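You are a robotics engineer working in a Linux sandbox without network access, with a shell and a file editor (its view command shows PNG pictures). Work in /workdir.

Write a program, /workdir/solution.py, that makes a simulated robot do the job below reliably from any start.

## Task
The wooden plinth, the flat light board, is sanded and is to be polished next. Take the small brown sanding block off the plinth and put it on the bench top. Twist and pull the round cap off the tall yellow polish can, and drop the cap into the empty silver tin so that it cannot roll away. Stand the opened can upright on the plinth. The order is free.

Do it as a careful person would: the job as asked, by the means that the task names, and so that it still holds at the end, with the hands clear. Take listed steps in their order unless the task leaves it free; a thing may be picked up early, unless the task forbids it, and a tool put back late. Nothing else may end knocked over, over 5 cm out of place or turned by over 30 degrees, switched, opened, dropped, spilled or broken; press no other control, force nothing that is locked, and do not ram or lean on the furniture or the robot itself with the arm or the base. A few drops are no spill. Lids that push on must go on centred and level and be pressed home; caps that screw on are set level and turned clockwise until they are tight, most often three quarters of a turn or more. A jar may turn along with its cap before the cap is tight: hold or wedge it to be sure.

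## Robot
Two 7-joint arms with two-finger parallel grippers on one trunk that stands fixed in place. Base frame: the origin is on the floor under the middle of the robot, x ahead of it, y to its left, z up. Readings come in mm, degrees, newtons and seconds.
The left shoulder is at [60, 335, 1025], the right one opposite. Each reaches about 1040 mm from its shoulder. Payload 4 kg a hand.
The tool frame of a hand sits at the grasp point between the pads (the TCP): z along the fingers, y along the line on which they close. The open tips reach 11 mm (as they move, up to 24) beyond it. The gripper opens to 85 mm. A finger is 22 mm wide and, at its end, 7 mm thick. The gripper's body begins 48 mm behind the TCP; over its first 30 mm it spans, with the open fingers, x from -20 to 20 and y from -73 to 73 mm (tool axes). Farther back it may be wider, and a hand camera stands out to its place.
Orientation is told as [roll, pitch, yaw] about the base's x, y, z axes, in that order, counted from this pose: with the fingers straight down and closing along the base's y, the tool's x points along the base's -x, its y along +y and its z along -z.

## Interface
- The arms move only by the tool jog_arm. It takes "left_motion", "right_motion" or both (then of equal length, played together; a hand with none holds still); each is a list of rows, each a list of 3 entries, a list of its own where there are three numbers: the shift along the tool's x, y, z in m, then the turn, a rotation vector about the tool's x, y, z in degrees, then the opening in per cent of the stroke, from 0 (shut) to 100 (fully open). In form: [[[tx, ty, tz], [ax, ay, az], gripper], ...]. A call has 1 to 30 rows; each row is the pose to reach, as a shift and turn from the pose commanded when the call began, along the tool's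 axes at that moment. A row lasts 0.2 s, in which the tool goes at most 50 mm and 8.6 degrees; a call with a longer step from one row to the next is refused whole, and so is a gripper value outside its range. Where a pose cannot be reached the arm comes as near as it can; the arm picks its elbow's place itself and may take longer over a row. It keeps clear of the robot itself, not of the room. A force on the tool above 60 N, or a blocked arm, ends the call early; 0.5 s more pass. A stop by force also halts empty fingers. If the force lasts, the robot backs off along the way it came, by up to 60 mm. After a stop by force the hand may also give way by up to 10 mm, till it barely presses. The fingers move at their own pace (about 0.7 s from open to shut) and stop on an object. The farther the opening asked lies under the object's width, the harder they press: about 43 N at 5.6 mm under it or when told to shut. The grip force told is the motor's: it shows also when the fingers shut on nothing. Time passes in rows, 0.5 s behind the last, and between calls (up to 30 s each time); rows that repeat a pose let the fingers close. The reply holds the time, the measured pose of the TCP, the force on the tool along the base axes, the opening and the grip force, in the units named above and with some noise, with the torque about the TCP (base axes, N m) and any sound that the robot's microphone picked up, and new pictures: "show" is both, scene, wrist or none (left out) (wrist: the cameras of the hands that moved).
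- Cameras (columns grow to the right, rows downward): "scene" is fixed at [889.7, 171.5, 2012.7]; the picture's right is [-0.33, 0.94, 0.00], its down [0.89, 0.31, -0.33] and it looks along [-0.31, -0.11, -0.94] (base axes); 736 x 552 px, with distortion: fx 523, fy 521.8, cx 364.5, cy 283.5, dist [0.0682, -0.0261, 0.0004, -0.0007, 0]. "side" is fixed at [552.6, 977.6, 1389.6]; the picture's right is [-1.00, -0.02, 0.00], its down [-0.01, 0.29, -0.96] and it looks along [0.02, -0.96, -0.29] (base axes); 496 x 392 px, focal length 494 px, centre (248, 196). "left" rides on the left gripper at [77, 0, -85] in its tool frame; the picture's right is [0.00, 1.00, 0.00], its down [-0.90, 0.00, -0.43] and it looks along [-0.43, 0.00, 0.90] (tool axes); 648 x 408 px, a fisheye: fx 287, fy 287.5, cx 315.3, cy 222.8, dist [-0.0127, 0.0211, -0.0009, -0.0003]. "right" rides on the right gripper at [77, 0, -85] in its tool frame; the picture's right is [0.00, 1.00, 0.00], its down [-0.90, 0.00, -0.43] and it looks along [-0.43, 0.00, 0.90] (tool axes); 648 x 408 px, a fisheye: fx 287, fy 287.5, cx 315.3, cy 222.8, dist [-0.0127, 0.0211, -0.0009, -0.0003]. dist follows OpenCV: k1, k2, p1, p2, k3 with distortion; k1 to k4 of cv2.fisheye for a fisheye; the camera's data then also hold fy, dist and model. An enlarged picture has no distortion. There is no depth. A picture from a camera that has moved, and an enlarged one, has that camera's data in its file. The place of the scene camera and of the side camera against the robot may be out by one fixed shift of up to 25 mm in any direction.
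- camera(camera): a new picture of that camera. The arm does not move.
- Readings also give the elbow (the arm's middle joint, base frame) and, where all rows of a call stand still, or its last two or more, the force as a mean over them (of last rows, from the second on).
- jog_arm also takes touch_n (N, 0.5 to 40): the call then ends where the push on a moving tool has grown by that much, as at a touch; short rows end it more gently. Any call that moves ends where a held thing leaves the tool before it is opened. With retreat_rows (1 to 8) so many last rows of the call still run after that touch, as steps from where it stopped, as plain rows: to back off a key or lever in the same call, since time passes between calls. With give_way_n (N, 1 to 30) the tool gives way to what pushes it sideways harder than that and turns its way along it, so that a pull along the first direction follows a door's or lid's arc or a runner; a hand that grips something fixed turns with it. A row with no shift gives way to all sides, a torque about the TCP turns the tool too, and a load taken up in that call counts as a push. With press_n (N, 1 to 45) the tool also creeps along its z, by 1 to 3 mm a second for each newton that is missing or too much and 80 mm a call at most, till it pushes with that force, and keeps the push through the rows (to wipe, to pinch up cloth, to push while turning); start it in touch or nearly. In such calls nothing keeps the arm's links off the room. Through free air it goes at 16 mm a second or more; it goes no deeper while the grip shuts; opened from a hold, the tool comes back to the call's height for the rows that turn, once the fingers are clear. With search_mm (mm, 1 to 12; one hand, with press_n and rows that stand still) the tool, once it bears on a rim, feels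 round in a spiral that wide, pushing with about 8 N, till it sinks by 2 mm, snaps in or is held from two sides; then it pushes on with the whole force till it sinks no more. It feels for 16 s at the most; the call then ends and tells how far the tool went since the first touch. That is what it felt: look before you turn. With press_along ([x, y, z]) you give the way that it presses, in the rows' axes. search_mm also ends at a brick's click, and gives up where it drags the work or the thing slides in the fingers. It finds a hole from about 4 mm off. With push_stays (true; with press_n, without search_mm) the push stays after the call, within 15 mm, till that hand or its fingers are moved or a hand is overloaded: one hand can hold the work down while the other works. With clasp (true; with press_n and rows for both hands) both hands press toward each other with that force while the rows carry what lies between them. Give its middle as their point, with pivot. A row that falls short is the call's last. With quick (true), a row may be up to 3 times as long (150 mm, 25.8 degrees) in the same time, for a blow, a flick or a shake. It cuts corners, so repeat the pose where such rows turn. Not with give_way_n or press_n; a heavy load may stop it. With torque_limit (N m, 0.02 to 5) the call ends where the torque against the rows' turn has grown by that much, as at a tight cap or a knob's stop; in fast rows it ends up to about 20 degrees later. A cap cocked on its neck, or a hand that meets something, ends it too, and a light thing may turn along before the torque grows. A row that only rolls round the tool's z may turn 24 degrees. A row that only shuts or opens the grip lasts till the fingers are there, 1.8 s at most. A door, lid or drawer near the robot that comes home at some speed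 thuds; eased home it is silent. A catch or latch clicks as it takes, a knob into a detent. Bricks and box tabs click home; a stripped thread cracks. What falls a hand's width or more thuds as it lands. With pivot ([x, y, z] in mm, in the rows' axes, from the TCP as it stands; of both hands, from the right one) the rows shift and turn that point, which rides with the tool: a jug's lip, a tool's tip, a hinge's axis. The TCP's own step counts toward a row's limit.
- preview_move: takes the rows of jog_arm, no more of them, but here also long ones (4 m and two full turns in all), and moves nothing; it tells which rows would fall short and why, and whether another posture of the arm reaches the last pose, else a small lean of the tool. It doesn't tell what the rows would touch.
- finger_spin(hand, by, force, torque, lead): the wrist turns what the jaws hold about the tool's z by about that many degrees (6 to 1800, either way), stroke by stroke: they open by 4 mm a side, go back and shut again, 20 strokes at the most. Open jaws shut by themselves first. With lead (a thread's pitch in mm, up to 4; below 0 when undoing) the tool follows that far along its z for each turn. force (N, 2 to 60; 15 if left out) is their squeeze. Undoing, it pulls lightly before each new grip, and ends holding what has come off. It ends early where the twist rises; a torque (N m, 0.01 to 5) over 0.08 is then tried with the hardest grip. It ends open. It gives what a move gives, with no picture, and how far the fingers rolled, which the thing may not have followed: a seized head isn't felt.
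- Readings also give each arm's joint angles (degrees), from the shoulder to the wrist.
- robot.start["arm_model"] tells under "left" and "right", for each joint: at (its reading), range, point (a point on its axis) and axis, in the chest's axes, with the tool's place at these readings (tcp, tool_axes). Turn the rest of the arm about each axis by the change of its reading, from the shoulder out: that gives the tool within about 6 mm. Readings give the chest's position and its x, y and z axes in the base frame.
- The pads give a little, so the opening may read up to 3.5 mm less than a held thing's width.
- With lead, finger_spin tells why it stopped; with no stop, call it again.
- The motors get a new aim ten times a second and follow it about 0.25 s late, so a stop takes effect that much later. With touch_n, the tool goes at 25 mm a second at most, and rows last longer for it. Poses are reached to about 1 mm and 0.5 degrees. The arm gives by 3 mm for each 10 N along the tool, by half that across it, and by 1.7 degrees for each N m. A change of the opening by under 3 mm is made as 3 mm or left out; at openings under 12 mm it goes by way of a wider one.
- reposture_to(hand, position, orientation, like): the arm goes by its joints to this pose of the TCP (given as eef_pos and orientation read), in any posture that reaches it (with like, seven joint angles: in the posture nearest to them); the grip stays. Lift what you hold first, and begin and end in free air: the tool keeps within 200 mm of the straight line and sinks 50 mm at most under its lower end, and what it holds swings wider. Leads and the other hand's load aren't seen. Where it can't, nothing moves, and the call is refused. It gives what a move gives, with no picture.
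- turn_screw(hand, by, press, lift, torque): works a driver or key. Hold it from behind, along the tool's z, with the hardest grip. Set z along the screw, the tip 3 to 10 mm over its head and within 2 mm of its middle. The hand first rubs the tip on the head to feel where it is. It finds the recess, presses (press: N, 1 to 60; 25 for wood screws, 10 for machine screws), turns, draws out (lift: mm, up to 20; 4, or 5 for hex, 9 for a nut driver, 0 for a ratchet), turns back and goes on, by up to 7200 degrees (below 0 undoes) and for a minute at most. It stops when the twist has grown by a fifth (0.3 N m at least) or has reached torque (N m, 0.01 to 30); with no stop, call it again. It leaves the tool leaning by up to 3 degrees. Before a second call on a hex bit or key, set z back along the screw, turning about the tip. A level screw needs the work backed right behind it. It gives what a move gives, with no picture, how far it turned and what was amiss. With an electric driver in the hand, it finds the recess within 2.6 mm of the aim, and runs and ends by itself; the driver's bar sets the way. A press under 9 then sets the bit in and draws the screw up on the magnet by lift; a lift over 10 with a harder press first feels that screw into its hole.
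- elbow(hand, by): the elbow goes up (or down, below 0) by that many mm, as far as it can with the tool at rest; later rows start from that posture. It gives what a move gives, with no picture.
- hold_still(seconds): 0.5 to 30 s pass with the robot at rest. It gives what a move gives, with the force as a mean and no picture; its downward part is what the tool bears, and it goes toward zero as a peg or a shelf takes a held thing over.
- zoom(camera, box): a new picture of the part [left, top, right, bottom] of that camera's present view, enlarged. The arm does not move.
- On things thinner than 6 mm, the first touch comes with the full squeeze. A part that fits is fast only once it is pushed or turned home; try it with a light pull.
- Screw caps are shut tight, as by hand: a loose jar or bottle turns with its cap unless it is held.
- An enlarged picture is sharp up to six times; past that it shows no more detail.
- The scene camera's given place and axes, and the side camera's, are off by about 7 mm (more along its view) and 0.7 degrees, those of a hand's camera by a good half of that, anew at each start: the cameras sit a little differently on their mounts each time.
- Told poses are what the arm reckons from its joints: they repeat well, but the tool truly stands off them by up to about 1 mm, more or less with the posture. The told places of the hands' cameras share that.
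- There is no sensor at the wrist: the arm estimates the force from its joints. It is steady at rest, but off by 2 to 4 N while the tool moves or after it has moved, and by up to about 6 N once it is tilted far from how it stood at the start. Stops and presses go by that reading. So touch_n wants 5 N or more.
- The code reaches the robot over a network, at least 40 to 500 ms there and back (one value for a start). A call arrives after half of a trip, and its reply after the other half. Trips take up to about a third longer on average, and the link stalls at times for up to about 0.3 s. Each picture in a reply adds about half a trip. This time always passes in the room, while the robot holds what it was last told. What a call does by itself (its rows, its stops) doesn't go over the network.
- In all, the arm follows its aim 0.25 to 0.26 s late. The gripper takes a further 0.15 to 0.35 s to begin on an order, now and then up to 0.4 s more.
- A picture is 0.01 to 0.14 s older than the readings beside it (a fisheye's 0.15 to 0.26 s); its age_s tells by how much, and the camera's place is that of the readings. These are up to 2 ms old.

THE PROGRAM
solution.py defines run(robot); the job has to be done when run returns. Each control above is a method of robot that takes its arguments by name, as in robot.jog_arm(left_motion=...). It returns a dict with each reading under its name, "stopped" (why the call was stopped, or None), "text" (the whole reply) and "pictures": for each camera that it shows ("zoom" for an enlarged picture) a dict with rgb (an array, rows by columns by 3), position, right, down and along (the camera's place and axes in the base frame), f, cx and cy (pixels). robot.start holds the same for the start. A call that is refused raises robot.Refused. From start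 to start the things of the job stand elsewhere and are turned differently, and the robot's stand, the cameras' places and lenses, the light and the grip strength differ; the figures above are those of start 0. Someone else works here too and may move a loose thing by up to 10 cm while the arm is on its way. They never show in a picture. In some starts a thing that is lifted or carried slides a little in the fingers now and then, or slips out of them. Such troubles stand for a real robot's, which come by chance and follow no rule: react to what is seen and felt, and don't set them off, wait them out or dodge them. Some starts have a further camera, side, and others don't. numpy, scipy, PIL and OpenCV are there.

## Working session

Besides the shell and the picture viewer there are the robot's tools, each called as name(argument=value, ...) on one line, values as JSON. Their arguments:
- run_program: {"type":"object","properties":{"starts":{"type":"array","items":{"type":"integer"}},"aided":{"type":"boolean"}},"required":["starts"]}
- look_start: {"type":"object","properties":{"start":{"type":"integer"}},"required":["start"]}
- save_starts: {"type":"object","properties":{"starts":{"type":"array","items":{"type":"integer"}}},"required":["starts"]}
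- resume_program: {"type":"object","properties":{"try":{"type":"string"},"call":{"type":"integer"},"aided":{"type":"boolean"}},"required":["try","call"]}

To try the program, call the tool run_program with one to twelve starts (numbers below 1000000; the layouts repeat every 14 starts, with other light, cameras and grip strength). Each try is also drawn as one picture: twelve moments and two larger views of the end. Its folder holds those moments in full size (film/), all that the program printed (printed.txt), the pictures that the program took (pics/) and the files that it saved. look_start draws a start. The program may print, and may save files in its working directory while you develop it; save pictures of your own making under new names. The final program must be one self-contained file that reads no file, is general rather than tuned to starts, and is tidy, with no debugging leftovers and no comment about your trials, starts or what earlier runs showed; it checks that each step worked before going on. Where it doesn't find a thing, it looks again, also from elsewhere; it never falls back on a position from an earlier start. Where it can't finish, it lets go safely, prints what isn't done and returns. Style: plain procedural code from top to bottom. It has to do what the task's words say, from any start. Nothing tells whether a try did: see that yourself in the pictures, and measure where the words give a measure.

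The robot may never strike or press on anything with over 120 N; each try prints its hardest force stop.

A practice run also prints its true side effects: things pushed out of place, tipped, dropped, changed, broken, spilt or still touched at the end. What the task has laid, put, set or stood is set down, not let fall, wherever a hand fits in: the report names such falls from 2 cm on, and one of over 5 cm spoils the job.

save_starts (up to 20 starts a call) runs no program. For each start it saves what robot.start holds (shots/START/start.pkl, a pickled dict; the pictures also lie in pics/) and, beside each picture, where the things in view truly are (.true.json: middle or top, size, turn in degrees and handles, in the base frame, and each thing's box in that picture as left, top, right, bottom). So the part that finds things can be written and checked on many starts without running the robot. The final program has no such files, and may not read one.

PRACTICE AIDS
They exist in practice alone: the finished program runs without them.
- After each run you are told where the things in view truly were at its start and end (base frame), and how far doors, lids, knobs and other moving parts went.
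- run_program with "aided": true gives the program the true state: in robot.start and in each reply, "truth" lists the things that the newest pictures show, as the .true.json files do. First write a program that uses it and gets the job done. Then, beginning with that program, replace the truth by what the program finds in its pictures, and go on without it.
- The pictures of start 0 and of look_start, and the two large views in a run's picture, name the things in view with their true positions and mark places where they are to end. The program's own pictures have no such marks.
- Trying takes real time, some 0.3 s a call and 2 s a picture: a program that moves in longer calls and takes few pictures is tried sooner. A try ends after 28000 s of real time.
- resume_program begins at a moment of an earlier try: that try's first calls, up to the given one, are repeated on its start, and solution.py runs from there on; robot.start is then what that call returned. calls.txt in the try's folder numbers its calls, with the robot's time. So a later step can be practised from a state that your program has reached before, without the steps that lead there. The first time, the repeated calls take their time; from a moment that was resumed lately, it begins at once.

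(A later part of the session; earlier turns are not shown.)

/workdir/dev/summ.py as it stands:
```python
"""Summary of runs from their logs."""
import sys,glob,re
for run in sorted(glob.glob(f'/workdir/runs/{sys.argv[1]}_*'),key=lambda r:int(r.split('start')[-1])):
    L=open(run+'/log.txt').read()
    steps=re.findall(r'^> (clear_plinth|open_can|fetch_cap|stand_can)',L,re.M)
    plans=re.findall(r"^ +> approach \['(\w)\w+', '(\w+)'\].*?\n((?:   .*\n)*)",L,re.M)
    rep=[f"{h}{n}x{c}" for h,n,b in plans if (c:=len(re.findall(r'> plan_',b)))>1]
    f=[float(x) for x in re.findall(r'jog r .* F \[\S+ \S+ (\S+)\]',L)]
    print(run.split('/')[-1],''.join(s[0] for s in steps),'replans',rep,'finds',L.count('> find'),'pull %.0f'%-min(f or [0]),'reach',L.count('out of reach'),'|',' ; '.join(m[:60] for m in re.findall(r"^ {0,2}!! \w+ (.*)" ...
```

run_program(starts=[28,29,30,32,34,35,37,38,39,40,41,43], aided=true)

```text
start 28: the program ran to its end; ended at 249 s after 179 calls; force stops 0; side effects: none; picture: runs/010_start28/film.png
truly, at the start (base frame, mm): small sanding block middle [820.0, 110.0, 920.0], turned 180.0 degrees; side bench top top [838.0, -370.0, 880.0], turned -90.0 degrees; furniture polish can middle [568.0, -172.0, 977.0], turned 99.0 degrees; lid middle [568.0, -172.0, 1070.0], turned 99.0 degrees; quench tin middle [850.0, -258.0, 937.0], turned 132.0 degrees; wooden plinth middle [820.0, 110.0, 892.0], turned 180.0 degrees; vice screw bar middle [458.0, 370.0, 926.0], turned to -0.0 degrees (shut 0.0, open 200.0); vice jaw middle [533.0, 370.0, 950.0], slid to -0.0 (shut 0.0, open 80.0)
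truly, at the end (base frame, mm): small sanding block middle [872.0, 246.0, 895.0], turned -180.0 degrees; side bench top top [838.0, -370.0, 880.0], turned -90.0 degrees; furniture polish can middle [829.0, 110.0, 1002.0], turned 139.0 degrees; lid middle [864.0, -256.0, 910.0], turned 155.0 degrees; quench tin middle [850.0, -258.0, 937.0], turned 132.0 degrees; wooden plinth middle [820.0, 110.0, 892.0], turned 180.0 degrees; vice jaw middle [533.0, 370.0, 950.0], slid to -0.0 (shut 0.0, open 80.0); vice screw bar middle [458.0, 370.0, 926.0], turned to -0.0 degrees (shut 0.0, open 200.0)
truly, parts that move: vice screw bar turns from 0 (shut) to 200 (open) degrees: -0 at the start, -0 to -0 on the way, -0 at the end; vice jaw slides from 0 (shut) to 80 (open) mm: -0 at the start, -0 to -0 on the way, -0 at the end; left side bench drawer slides from 0 (shut) to 385 (open) mm: 0 at the start, 0 to 0 on the way, 0 at the end; bench grinder wheels turns from 0 (shut) to 180 (open) degrees: 0 at the start, 0 to 0 on the way, 0 at the end
Done: the block is on the bench top
Done: the cap is off the can
Done: the cap is in the tin
Done: the can stands on the plinth

start 29: the program ran to its end; ended at 431 s after 310 calls; force stops 0; side effects: none; picture: runs/010_start29/film.png
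truly, at the start (base frame, mm): small sanding block middle [820.0, 231.0, 920.0], turned -180.0 degrees; side bench top top [838.0, -320.0, 880.0], turned -90.0 degrees; furniture polish can middle [845.0, 106.0, 977.0], turned -114.0 degrees; lid middle [845.0, 106.0, 1070.0], turned -114.0 degrees; quench tin middle [669.0, -223.0, 937.0], turned 178.0 degrees; wooden plinth middle [820.0, 231.0, 892.0], turned -180.0 degrees; vice screw bar middle [458.0, 420.0, 926.0], turned to -0.0 degrees (shut 0.0, open 200.0); vice jaw middle [533.0, 420.0, 950.0], slid to -0.0 (shut 0.0, open 80.0)
truly, at the end (base frame, mm): small sanding block middle [725.0, 76.0, 895.0], turned -179.0 degrees; side bench top top [838.0, -320.0, 880.0], turned -90.0 degrees; furniture polish can middle [615.0, -104.0, 977.0], turned -117.0 degrees; lid middle [658.0, -229.0, 910.0], turned -61.0 degrees; quench tin middle [669.0, -223.0, 937.0], turned 178.0 degrees; wooden plinth middle [820.0, 231.0, 892.0], turned 180.0 degrees; vice jaw middle [533.0, 420.0, 950.0], slid to -0.0 (shut 0.0, open 80.0); vice screw bar middle [458.0, 420.0, 926.0], turned to -0.0 degrees (shut 0.0, open 200.0); water jug middle [678.0, -429.0, 985.0], turned -150.0 degrees
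truly, parts that move: vice screw bar turns from 0 (shut) to 200 (open) degrees: -0 at the start, -0 to -0 on the way, -0 at the end; vice jaw slides from 0 (shut) to 80 (open) mm: -0 at the start, -0 to -0 on the way, -0 at the end; left side bench drawer slides from 0 (shut) to 385 (open) mm: 0 at the start, 0 to 0 on the way, 0 at the end; right side bench drawer slides from 0 (shut) to 385 (open) mm: 0 at the start, 0 to 0 on the way, 0 at the end
stand_can: the can is not where the left hand goes for it
stand_can: the can is not where the left hand goes for it
stand_can: the can is not where the left hand goes for it
stand_can: the can is not where the left hand goes for it
stand_can: the can is not where the left hand goes for it
Done: the block is on the bench top
Done: the cap is off the can
Done: the cap is in the tin
NOT done: the can stands on the plinth

start 30: the program ran to its end; ended at 265 s after 196 calls; force stops 0; side effects: none; picture: runs/010_start30/film.png
truly, at the start (base frame, mm): small sanding block middle [820.0, -6.0, 920.0], turned 180.0 degrees; side bench top top [838.0, -320.0, 880.0], turned -90.0 degrees; furniture polish can middle [835.0, -230.0, 977.0], turned -74.0 degrees; lid middle [835.0, -230.0, 1070.0], turned -74.0 degrees; quench tin middle [636.0, -491.0, 937.0], turned 14.0 degrees; wooden plinth middle [820.0, -6.0, 892.0], turned 180.0 degrees; vice screw bar middle [458.0, 420.0, 926.0], turned to -0.0 degrees (shut 0.0, open 200.0); vice jaw middle [533.0, 420.0, 950.0], slid to -0.0 (shut 0.0, open 80.0)
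truly, at the end (base frame, mm): small sanding block middle [873.0, 186.0, 895.0], turned -179.0 degrees; side bench top top [838.0, -320.0, 880.0], turned -90.0 degrees; furniture polish can middle [825.0, 1.0, 1002.0], turned -60.0 degrees; lid middle [629.0, -493.0, 910.0], turned -8.0 degrees; quench tin middle [636.0, -491.0, 937.0], turned 14.0 degrees; wooden plinth middle [820.0, -6.0, 892.0], turned 180.0 degrees; vice jaw middle [533.0, 420.0, 950.0], slid to -0.0 (shut 0.0, open 80.0); vice screw bar middle [458.0, 420.0, 926.0], turned to -0.0 degrees (shut 0.0, open 200.0)
truly, parts that move: vice screw bar turns from 0 (shut) to 200 (open) degrees: -0 at the start, -0 to -0 on the way, -0 at the end; vice jaw slides from 0 (shut) to 80 (open) mm: -0 at the start, -0 to -0 on the way, -0 at the end; right side bench drawer slides from 0 (shut) to 385 (open) mm: 0 at the start, 0 to 0 on the way, 0 at the end; bench grinder switch turns from -7 (shut) to 7 (open) degrees: -7 at the start, -7 to -7 on the way, -7 at the end; bench grinder wheels turns from 0 (shut) to 180 (open) degrees: 0 at the start, 0 to 0 on the way, 0 at the end
Done: the block is on the bench top
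Done: the cap is off the can
Done: the cap is in the tin
Done: the can stands on the plinth

start 32: the program ran to its end; ended at 269 s after 187 calls; force stops 0; side effects: none; picture: runs/010_start32/film.png
truly, at the start (base frame, mm): small sanding block middle [770.0, 214.0, 920.0], turned 180.0 degrees; side bench top top [788.0, -320.0, 880.0], turned -90.0 degrees; furniture polish can middle [742.0, 56.0, 977.0], turned 13.0 degrees; lid middle [742.0, 56.0, 1070.0], turned 13.0 degrees; quench tin middle [617.0, -252.0, 937.0], turned 53.0 degrees; wooden plinth middle [770.0, 214.0, 892.0], turned 180.0 degrees; vice screw bar middle [408.0, 420.0, 926.0], turned to -0.0 degrees (shut 0.0, open 200.0); vice jaw middle [483.0, 420.0, 950.0], slid to -0.0 (shut 0.0, open 80.0)
truly, at the end (base frame, mm): small sanding block middle [559.0, 226.0, 895.0], turned -154.0 degrees; side bench top top [788.0, -320.0, 880.0], turned -90.0 degrees; furniture polish can middle [589.0, -78.0, 977.0], turned -24.0 degrees; lid middle [589.0, -78.0, 1070.0], turned -24.0 degrees; quench tin middle [617.0, -252.0, 937.0], turned 53.0 degrees; wooden plinth middle [770.0, 214.0, 892.0], turned 180.0 degrees; vice jaw middle [483.0, 420.0, 950.0], slid to -0.0 (shut 0.0, open 80.0); vice screw bar middle [408.0, 420.0, 926.0], turned to 0.0 degrees (shut 0.0, open 200.0); water jug middle [628.0, -446.0, 985.0], turned -150.0 degrees
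truly, parts that move: vice screw bar turns from 0 (shut) to 200 (open) degrees: -0 at the start, -0 to -0 on the way, 0 at the end; vice jaw slides from 0 (shut) to 80 (open) mm: -0 at the start, -0 to -0 on the way, -0 at the end
survey: it found no way there; nothing moved
survey: it found no way there; nothing moved
open_can: the left hand stopped in row 3 (left hand): the arm was blocked (upper arm on something outside); the commanded pose is now the measured one
open_can: the left hand stopped in row 3 (left hand): the arm was blocked (upper arm on something outside); the commanded pose is now the measured one
open_can: the left hand stopped in row 3 (left hand): the arm was blocked (upper arm on something outside); the commanded pose is now the measured one
open_can: the left hand stopped in row 3 (left hand): the arm was blocked (upper arm on something outside); the commanded pose is now the measured one
open_can: the left hand stopped in row 3 (left hand): the arm was blocked (upper arm on something outside); the commanded pose is now the measured one
Done: the block is on the bench top
NOT done: the cap is off the can
NOT done: the cap is in the tin
NOT done: the can stands on the plinth

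start 34: the program ran to its end; ended at 291 s after 201 calls; force stops 0; side effects: none; picture: runs/010_start34/film.png
truly, at the start (base frame, mm): small sanding block middle [820.0, 105.0, 920.0], turned 180.0 degrees; side bench top top [838.0, -370.0, 880.0], turned -90.0 degrees; furniture polish can middle [659.0, -48.0, 977.0], turned -173.0 degrees; lid middle [659.0, -48.0, 1070.0], turned -173.0 degrees; quench tin middle [771.0, -171.0, 937.0], turned -11.0 degrees; wooden plinth middle [820.0, 105.0, 892.0], turned 180.0 degrees; vice screw bar middle [458.0, 370.0, 926.0], turned to -0.0 degrees (shut 0.0, open 200.0); vice jaw middle [533.0, 370.0, 950.0], slid to -0.0 (shut 0.0, open 80.0)
truly, at the end (base frame, mm): small sanding block middle [604.0, 169.0, 895.0], turned -155.0 degrees; side bench top top [838.0, -370.0, 880.0], turned -90.0 degrees; furniture polish can middle [814.0, 103.0, 1002.0], turned -151.0 degrees; lid middle [784.0, -172.0, 910.0], turned -125.0 degrees; quench tin middle [771.0, -171.0, 937.0], turned -11.0 degrees; wooden plinth middle [820.0, 105.0, 892.0], turned 180.0 degrees; vice jaw middle [533.0, 370.0, 950.0], slid to -0.0 (shut 0.0, open 80.0); vice screw bar middle [458.0, 370.0, 926.0], turned to -0.0 degrees (shut 0.0, open 200.0)
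truly, parts that move: vice screw bar turns from 0 (shut) to 200 (open) degrees: -0 at the start, -0 to -0 on the way, -0 at the end; vice jaw slides from 0 (shut) to 80 (open) mm: -0 at the start, -0 to -0 on the way, -0 at the end
Done: the block is on the bench top
Done: the cap is off the can
Done: the cap is in the tin
Done: the can stands on the plinth

start 35: the program ran to its end; ended at 283 s after 187 calls; force stops 0; side effects: none; picture: runs/010_start35/film.png
truly, at the start (base frame, mm): small sanding block middle [820.0, 202.0, 920.0], turned 180.0 degrees; side bench top top [838.0, -370.0, 880.0], turned -90.0 degrees; furniture polish can middle [659.0, -119.0, 977.0], turned 110.0 degrees; lid middle [659.0, -119.0, 1070.0], turned 110.0 degrees; quench tin middle [661.0, -267.0, 937.0], turned 36.0 degrees; wooden plinth middle [820.0, 202.0, 892.0], turned 180.0 degrees; vice screw bar middle [458.0, 370.0, 926.0], turned to -0.0 degrees (shut 0.0, open 200.0); vice jaw middle [533.0, 370.0, 950.0], slid to -0.0 (shut 0.0, open 80.0); water jug middle [678.0, -458.0, 985.0], turned -150.0 degrees
truly, at the end (base frame, mm): small sanding block middle [783.0, 52.0, 895.0], turned 155.0 degrees; side bench top top [838.0, -370.0, 880.0], turned -90.0 degrees; furniture polish can middle [817.0, 196.0, 1002.0], turned -171.0 degrees; lid middle [659.0, -264.0, 910.0], turned 146.0 degrees; quench tin middle [661.0, -267.0, 937.0], turned 36.0 degrees; wooden plinth middle [820.0, 202.0, 892.0], turned 180.0 degrees; vice jaw middle [533.0, 370.0, 950.0], slid to -0.0 (shut 0.0, open 80.0); vice screw bar middle [458.0, 370.0, 926.0], turned to -0.0 degrees (shut 0.0, open 200.0); water jug middle [678.0, -458.0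, 985.0], turned -150.0 degrees
truly, parts that move: vice screw bar turns from 0 (shut) to 200 (open) degrees: -0 at the start, -0 to -0 on the way, -0 at the end; vice jaw slides from 0 (shut) to 80 (open) mm: -0 at the start, -0 to -0 on the way, -0 at the end
Done: the block is on the bench top
Done: the cap is off the can
Done: the cap is in the tin
Done: the can stands on the plinth

start 37: the program ran to its end; ended at 271 s after 196 calls; force stops 0; side effects: none; picture: runs/010_start37/film.png
truly, at the start (base frame, mm): small sanding block middle [770.0, 48.0, 920.0], turned 180.0 degrees; side bench top top [788.0, -320.0, 880.0], turned -90.0 degrees; furniture polish can middle [692.0, -214.0, 977.0], turned -130.0 degrees; lid middle [692.0, -214.0, 1070.0], turned -130.0 degrees; quench tin middle [722.0, -365.0, 937.0], turned -153.0 degrees; wooden plinth middle [770.0, 48.0, 892.0], turned 180.0 degrees
truly, at the end (base frame, mm): small sanding block middle [662.0, 201.0, 895.0], turned -158.0 degrees; side bench top top [788.0, -320.0, 880.0], turned -90.0 degrees; furniture polish can middle [759.0, 43.0, 1002.0], turned -103.0 degrees; lid middle [722.0, -369.0, 910.0], turned -79.0 degrees; quench tin middle [722.0, -365.0, 937.0], turned -153.0 degrees; wooden plinth middle [770.0, 48.0, 892.0], turned 180.0 degrees; vice jaw middle [483.0, 420.0, 950.0], slid to -0.0 (shut 0.0, open 80.0); vice screw bar middle [408.0, 420.0, 926.0], turned to -0.0 degrees (shut 0.0, open 200.0)
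truly, parts that move: vice jaw slides from 0 (shut) to 80 (open) mm: -0 at the start, -0 to -0 on the way, -0 at the end; vice screw bar turns from 0 (shut) to 200 (open) degrees: -0 at the start, -0 to -0 on the way, -0 at the end; bench grinder switch turns from -7 (shut) to 7 (open) degrees: -7 at the start, -7 to -7 on the way, -7 at the end; bench grinder wheels turns from 0 (shut) to 180 (open) degrees: 0 at the start, 0 to 0 on the way, 0 at the end
Done: the block is on the bench top
Done: the cap is off the can
Done: the cap is in the tin
Done: the can stands on the plinth

start 38: the program ran to its end; ended at 316 s after 208 calls; force stops 0; side effects: none; picture: runs/010_start38/film.png
truly, at the start (base frame, mm): small sanding block middle [820.0, 2.0, 920.0], turned 180.0 degrees; side bench top top [838.0, -370.0, 880.0], turned -90.0 degrees; furniture polish can middle [755.0, -160.0, 977.0], turned -115.0 degrees; lid middle [755.0, -160.0, 1070.0], turned -115.0 degrees; quench tin middle [783.0, -271.0, 937.0], turned -173.0 degrees; wooden plinth middle [820.0, 2.0, 892.0], turned 180.0 degrees; vice screw bar middle [458.0, 370.0, 926.0], turned to -0.0 degrees (shut 0.0, open 200.0); vice jaw middle [533.0, 370.0, 950.0], slid to -0.0 (shut 0.0, open 80.0)
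truly, at the end (base frame, mm): small sanding block middle [922.0, 169.0, 895.0], turned -178.0 degrees; side bench top top [838.0, -370.0, 880.0], turned -90.0 degrees; furniture polish can middle [814.0, 2.0, 1002.0], turned -89.0 degrees; lid middle [780.0, -264.0, 910.0], turned -40.0 degrees; quench tin middle [783.0, -271.0, 937.0], turned -173.0 degrees; wooden plinth middle [820.0, 2.0, 892.0], turned 180.0 degrees; vice jaw middle [533.0, 370.0, 950.0], slid to -0.0 (shut 0.0, open 80.0); vice screw bar middle [458.0, 370.0, 926.0], turned to -0.0 degrees (shut 0.0, open 200.0)
truly, parts that move: vice screw bar turns from 0 (shut) to 200 (open) degrees: -0 at the start, -0 to -0 on the way, -0 at the end; vice jaw slides from 0 (shut) to 80 (open) mm: -0 at the start, -0 to -0 on the way, -0 at the end; left side bench drawer slides from 0 (shut) to 385 (open) mm: 0 at the start, 0 to 0 on the way, 0 at the end; right side bench drawer slides from 0 (shut) to 385 (open) mm: 0 at the start, 0 to 0 on the way, 0 at the end; bench grinder switch turns from -7 (shut) to 7 (open) degrees: -7 at the start, -7 to -7 on the way, -7 at the end
Done: the block is on the bench top
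Done: the cap is off the can
Done: the cap is in the tin
Done: the can stands on the plinth

start 39: the program ran to its end; ended at 454 s after 312 calls; force stops 0; side effects: none; picture: runs/010_start39/film.png
truly, at the start (base frame, mm): small sanding block middle [820.0, 232.0, 920.0], turned 180.0 degrees; side bench top top [838.0, -320.0, 880.0], turned -90.0 degrees; furniture polish can middle [855.0, -40.0, 977.0], turned 120.0 degrees; lid middle [855.0, -40.0, 1070.0], turned 120.0 degrees; quench tin middle [685.0, -173.0, 937.0], turned -34.0 degrees; wooden plinth middle [820.0, 232.0, 892.0], turned 180.0 degrees; vice screw bar middle [458.0, 420.0, 926.0], turned to -0.0 degrees (shut 0.0, open 200.0); vice jaw middle [533.0, 420.0, 950.0], slid to -0.0 (shut 0.0, open 80.0)
truly, at the end (base frame, mm): small sanding block middle [754.0, 59.0, 895.0], turned -180.0 degrees; side bench top top [838.0, -320.0, 880.0], turned -90.0 degrees; furniture polish can middle [823.0, 234.0, 1002.0], turned 161.0 degrees; lid middle [683.0, -175.0, 910.0], turned 126.0 degrees; quench tin middle [685.0, -173.0, 937.0], turned -34.0 degrees; wooden plinth middle [820.0, 232.0, 892.0], turned 180.0 degrees; vice jaw middle [533.0, 420.0, 950.0], slid to -0.0 (shut 0.0, open 80.0); vice screw bar middle [458.0, 420.0, 926.0], turned to -0.0 degrees (shut 0.0, open 200.0); water jug middle [678.0, -428.0, 985.0], turned -150.0 degrees
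truly, parts that move: vice screw bar turns from 0 (shut) to 200 (open) degrees: -0 at the start, -0 to -0 on the way, -0 at the end; vice jaw slides from 0 (shut) to 80 (open) mm: -0 at the start, -0 to -0 on the way, -0 at the end
stand_can: the can is not where the left hand goes for it
stand_can: the can is not where the left hand goes for it
survey: the left hand does not get to [ 692.  166. 1200.]
Done: the block is on the bench top
Done: the cap is off the can
Done: the cap is in the tin
Done: the can stands on the plinth

start 40: the program ran to its end; ended at 266 s after 148 calls; force stops 0; side effects: none; picture: runs/010_start40/film.png
truly, at the start (base frame, mm): small sanding block middle [870.0, 212.0, 920.0], turned 180.0 degrees; side bench top top [888.0, -320.0, 880.0], turned -90.0 degrees; furniture polish can middle [667.0, -19.0, 977.0], turned -54.0 degrees; lid middle [667.0, -19.0, 1070.0], turned -54.0 degrees; quench tin middle [930.0, -274.0, 937.0], turned 111.0 degrees; wooden plinth middle [870.0, 212.0, 892.0], turned 180.0 degrees; vice screw bar middle [508.0, 420.0, 926.0], turned to -0.0 degrees (shut 0.0, open 200.0); vice jaw middle [583.0, 420.0, 950.0], slid to -0.0 (shut 0.0, open 80.0)
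truly, at the end (base frame, mm): small sanding block middle [793.0, 238.0, 920.0], turned 179.0 degrees; side bench top top [888.0, -320.0, 880.0], turned -90.0 degrees; furniture polish can middle [652.0, -157.0, 977.0], turned -48.0 degrees; lid middle [928.0, -275.0, 910.0], turned -44.0 degrees; quench tin middle [930.0, -275.0, 937.0], turned 111.0 degrees; wooden plinth middle [870.0, 212.0, 892.0], turned 180.0 degrees; vice screw bar middle [508.0, 420.0, 926.0], turned to -0.0 degrees (shut 0.0, open 200.0); vice jaw middle [583.0, 420.0, 950.0], slid to -0.0 (shut 0.0, open 80.0)
truly, parts that move: vice screw bar turns from 0 (shut) to 200 (open) degrees: -0 at the start, -0 to -0 on the way, -0 at the end; vice jaw slides from 0 (shut) to 80 (open) mm: -0 at the start, -0 to -0 on the way, -0 at the end; bench grinder wheels turns from 0 (shut) to 180 (open) degrees: 0 at the start, 0 to 0 on the way, 0 at the end; bench grinder switch turns from -7 (shut) to 7 (open) degrees: -7 at the start, -7 to -7 on the way, -7 at the end
clear_plinth: there is no room to take the block
open_can: the left hand does not get to [ 650. -220.  965.]
clear_plinth: there is no room to take the block
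clear_plinth: there is no room to take the block
clear_plinth: there is no room to take the block
clear_plinth: there is no room to take the block
NOT done: the block is on the bench top
Done: the cap is off the can
Done: the cap is in the tin
NOT done: the can stands on the plinth

start 41: the program ran to its end; ended at 438 s after 325 calls; force stops 0; side effects: none; picture: runs/010_start41/film.png
truly, at the start (base frame, mm): small sanding block middle [785.0, 50.0, 920.0], turned 180.0 degrees; side bench top top [838.0, -370.0, 880.0], turned -90.0 degrees; furniture polish can middle [756.0, -323.0, 977.0], turned 92.0 degrees; lid middle [756.0, -323.0, 1070.0], turned 92.0 degrees; quench tin middle [622.0, -244.0, 937.0], turned 108.0 degrees; wooden plinth middle [785.0, 50.0, 892.0], turned 180.0 degrees; vice jaw middle [533.0, 370.0, 950.0], slid to -0.0 (shut 0.0, open 80.0); vice screw bar middle [458.0, 370.0, 926.0], turned to -0.0 degrees (shut 0.0, open 200.0)
truly, at the end (base frame, mm): small sanding block middle [859.0, 206.0, 895.0], turned -179.0 degrees; side bench top top [838.0, -370.0, 880.0], turned -90.0 degrees; furniture polish can middle [789.0, 62.0, 1002.0], turned 132.0 degrees; lid middle [617.0, -228.0, 910.0], turned 135.0 degrees; quench tin middle [622.0, -244.0, 937.0], turned 108.0 degrees; wooden plinth middle [785.0, 50.0, 892.0], turned 180.0 degrees; vice jaw middle [533.0, 370.0, 950.0], slid to -0.0 (shut 0.0, open 80.0); vice screw bar middle [458.0, 370.0, 926.0], turned to -0.0 degrees (shut 0.0, open 200.0)
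truly, parts that move: vice jaw slides from 0 (shut) to 80 (open) mm: -0 at the start, -0 to -0 on the way, -0 at the end; vice screw bar turns from 0 (shut) to 200 (open) degrees: -0 at the start, -0 to -0 on the way, -0 at the end; bench grinder switch turns from -7 (shut) to 7 (open) degrees: -7 at the start, -7 to -7 on the way, -7 at the end; bench grinder wheels turns from 0 (shut) to 180 (open) degrees: 0 at the start, 0 to 0 on the way, 0 at the end
stand_can: the can is not where the left hand goes for it
stand_can: the can is not where the left hand goes for it
Done: the block is on the bench top
Done: the cap is off the can
Done: the cap is in the tin
Done: the can stands on the plinth

start 43: the program ran to its end; ended at 400 s after 287 calls; force stops 0; side effects: none; picture: runs/010_start43/film.png
truly, at the start (base frame, mm): small sanding block middle [820.0, 231.0, 920.0], turned -180.0 degrees; side bench top top [838.0, -320.0, 880.0], turned -90.0 degrees; furniture polish can middle [845.0, 106.0, 977.0], turned -114.0 degrees; lid middle [845.0, 106.0, 1070.0], turned -114.0 degrees; quench tin middle [669.0, -223.0, 937.0], turned 178.0 degrees; wooden plinth middle [820.0, 231.0, 892.0], turned -180.0 degrees; vice screw bar middle [458.0, 420.0, 926.0], turned to -0.0 degrees (shut 0.0, open 200.0); vice jaw middle [533.0, 420.0, 950.0], slid to -0.0 (shut 0.0, open 80.0)
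truly, at the end (base frame, mm): small sanding block middle [708.0, 61.0, 895.0], turned -179.0 degrees; side bench top top [838.0, -320.0, 880.0], turned -90.0 degrees; furniture polish can middle [820.0, 230.0, 1002.0], turned -99.0 degrees; lid middle [681.0, -223.0, 910.0], turned -81.0 degrees; quench tin middle [669.0, -223.0, 937.0], turned 178.0 degrees; wooden plinth middle [820.0, 231.0, 892.0], turned -180.0 degrees; vice jaw middle [533.0, 420.0, 950.0], slid to -0.0 (shut 0.0, open 80.0); vice screw bar middle [458.0, 420.0, 926.0], turned to -0.0 degrees (shut 0.0, open 200.0); water jug middle [678.0, -429.0, 985.0], turned -150.0 degrees
truly, parts that move: vice screw bar turns from 0 (shut) to 200 (open) degrees: -0 at the start, -0 to -0 on the way, -0 at the end; vice jaw slides from 0 (shut) to 80 (open) mm: -0 at the start, -0 to -0 on the way, -0 at the end
stand_can: the can has slid in the fingers
stand_can: the can has slid in the fingers
Done: the block is on the bench top
Done: the cap is off the can
Done: the cap is in the tin
Done: the can stands on the plinth
```

```bash
cd /workdir && ls && wc -l src/* && python3 dev/summ.py 010 2>&1 | head -150
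```

```text
dev
pics
runs
shots
solution.py
src
start0
view
  136 src/a_head.py
   86 src/b_arm.py
  245 src/c_see.py
  131 src/d_find.py
  199 src/e_plan.py
  244 src/f_steps.py
 1041 total
010_start28 cos replans ['lblockx2'] finds 2 pull 10 reach 0 | 
010_start29 coosssss replans ['lcanx5', 'lcanx5', 'lcanx5', 'lcanx5', 'lcanx5'] finds 2 pull 11 reach 0 | Trouble('the can is not where the left hand goes for it') ; Trouble('the can is not where the left hand goes for it') ; Trouble('the can is not where the left hand goes for it') ; Trouble('the can is not where the left hand goes for it') ; Trouble('the can is not where the left hand goes for it')
010_start30 coos replans [] finds 2 pull 15 reach 0 | 
010_start32 coooooo replans ['lcanx2', 'lcanx2', 'lcanx2', 'lcanx2', 'lcanx2'] finds 2 pull 0 reach 0 | Trouble('the left hand stopped in row 3 (left hand): the arm ; Trouble('the left hand stopped in row 3 (left hand): the arm ; Trouble('the left hand stopped in row 3 (left hand): the arm ; Trouble('the left hand stopped in row 3 (left hand): the arm ; Trouble('the left hand stopped in row 3 (left hand): the arm
010_start34 coos replans [] finds 2 pull 19 reach 0 | 
010_start35 cos replans [] finds 2 pull 14 reach 0 | 
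010_start37 cos replans ['lblockx3', 'lcanx2'] finds 2 pull 16 reach 0 | 
010_start38 coos replans ['lblockx2'] finds 2 pull 12 reach 0 | 
010_start39 coosss replans ['lcanx2', 'lcanx5', 'lcanx5', 'lcanx2'] finds 2 pull 17 reach 2 | Trouble('the can is not where the left hand goes for it') ; Trouble('the can is not where the left hand goes for it') ; Trouble('the left hand does not get to [ 692.  166. 1200.]')
010_start40 cococcc replans ['lblockx2'] finds 5 pull 17 reach 2 | Trouble('there is no room to take the block') ; Trouble('the left hand does not get to [ 650. -220.  965.]') ; Trouble('there is no room to take the block') ; Trouble('there is no room to take the block') ; Trouble('there is no room to take the block') ; Trouble('there is no room to take the block')
010_start41 coosss replans ['lcanx2', 'lcanx5', 'lcanx5', 'lcanx3'] finds 2 pull 9 reach 0 | Trouble('the can is not where the left hand goes for it') ; Trouble('the can is not where the left hand goes for it')
010_start43 coosss replans [] finds 2 pull 15 reach 0 | Trouble('the can has slid in the fingers') ; Trouble('the can has slid in the fingers')
```

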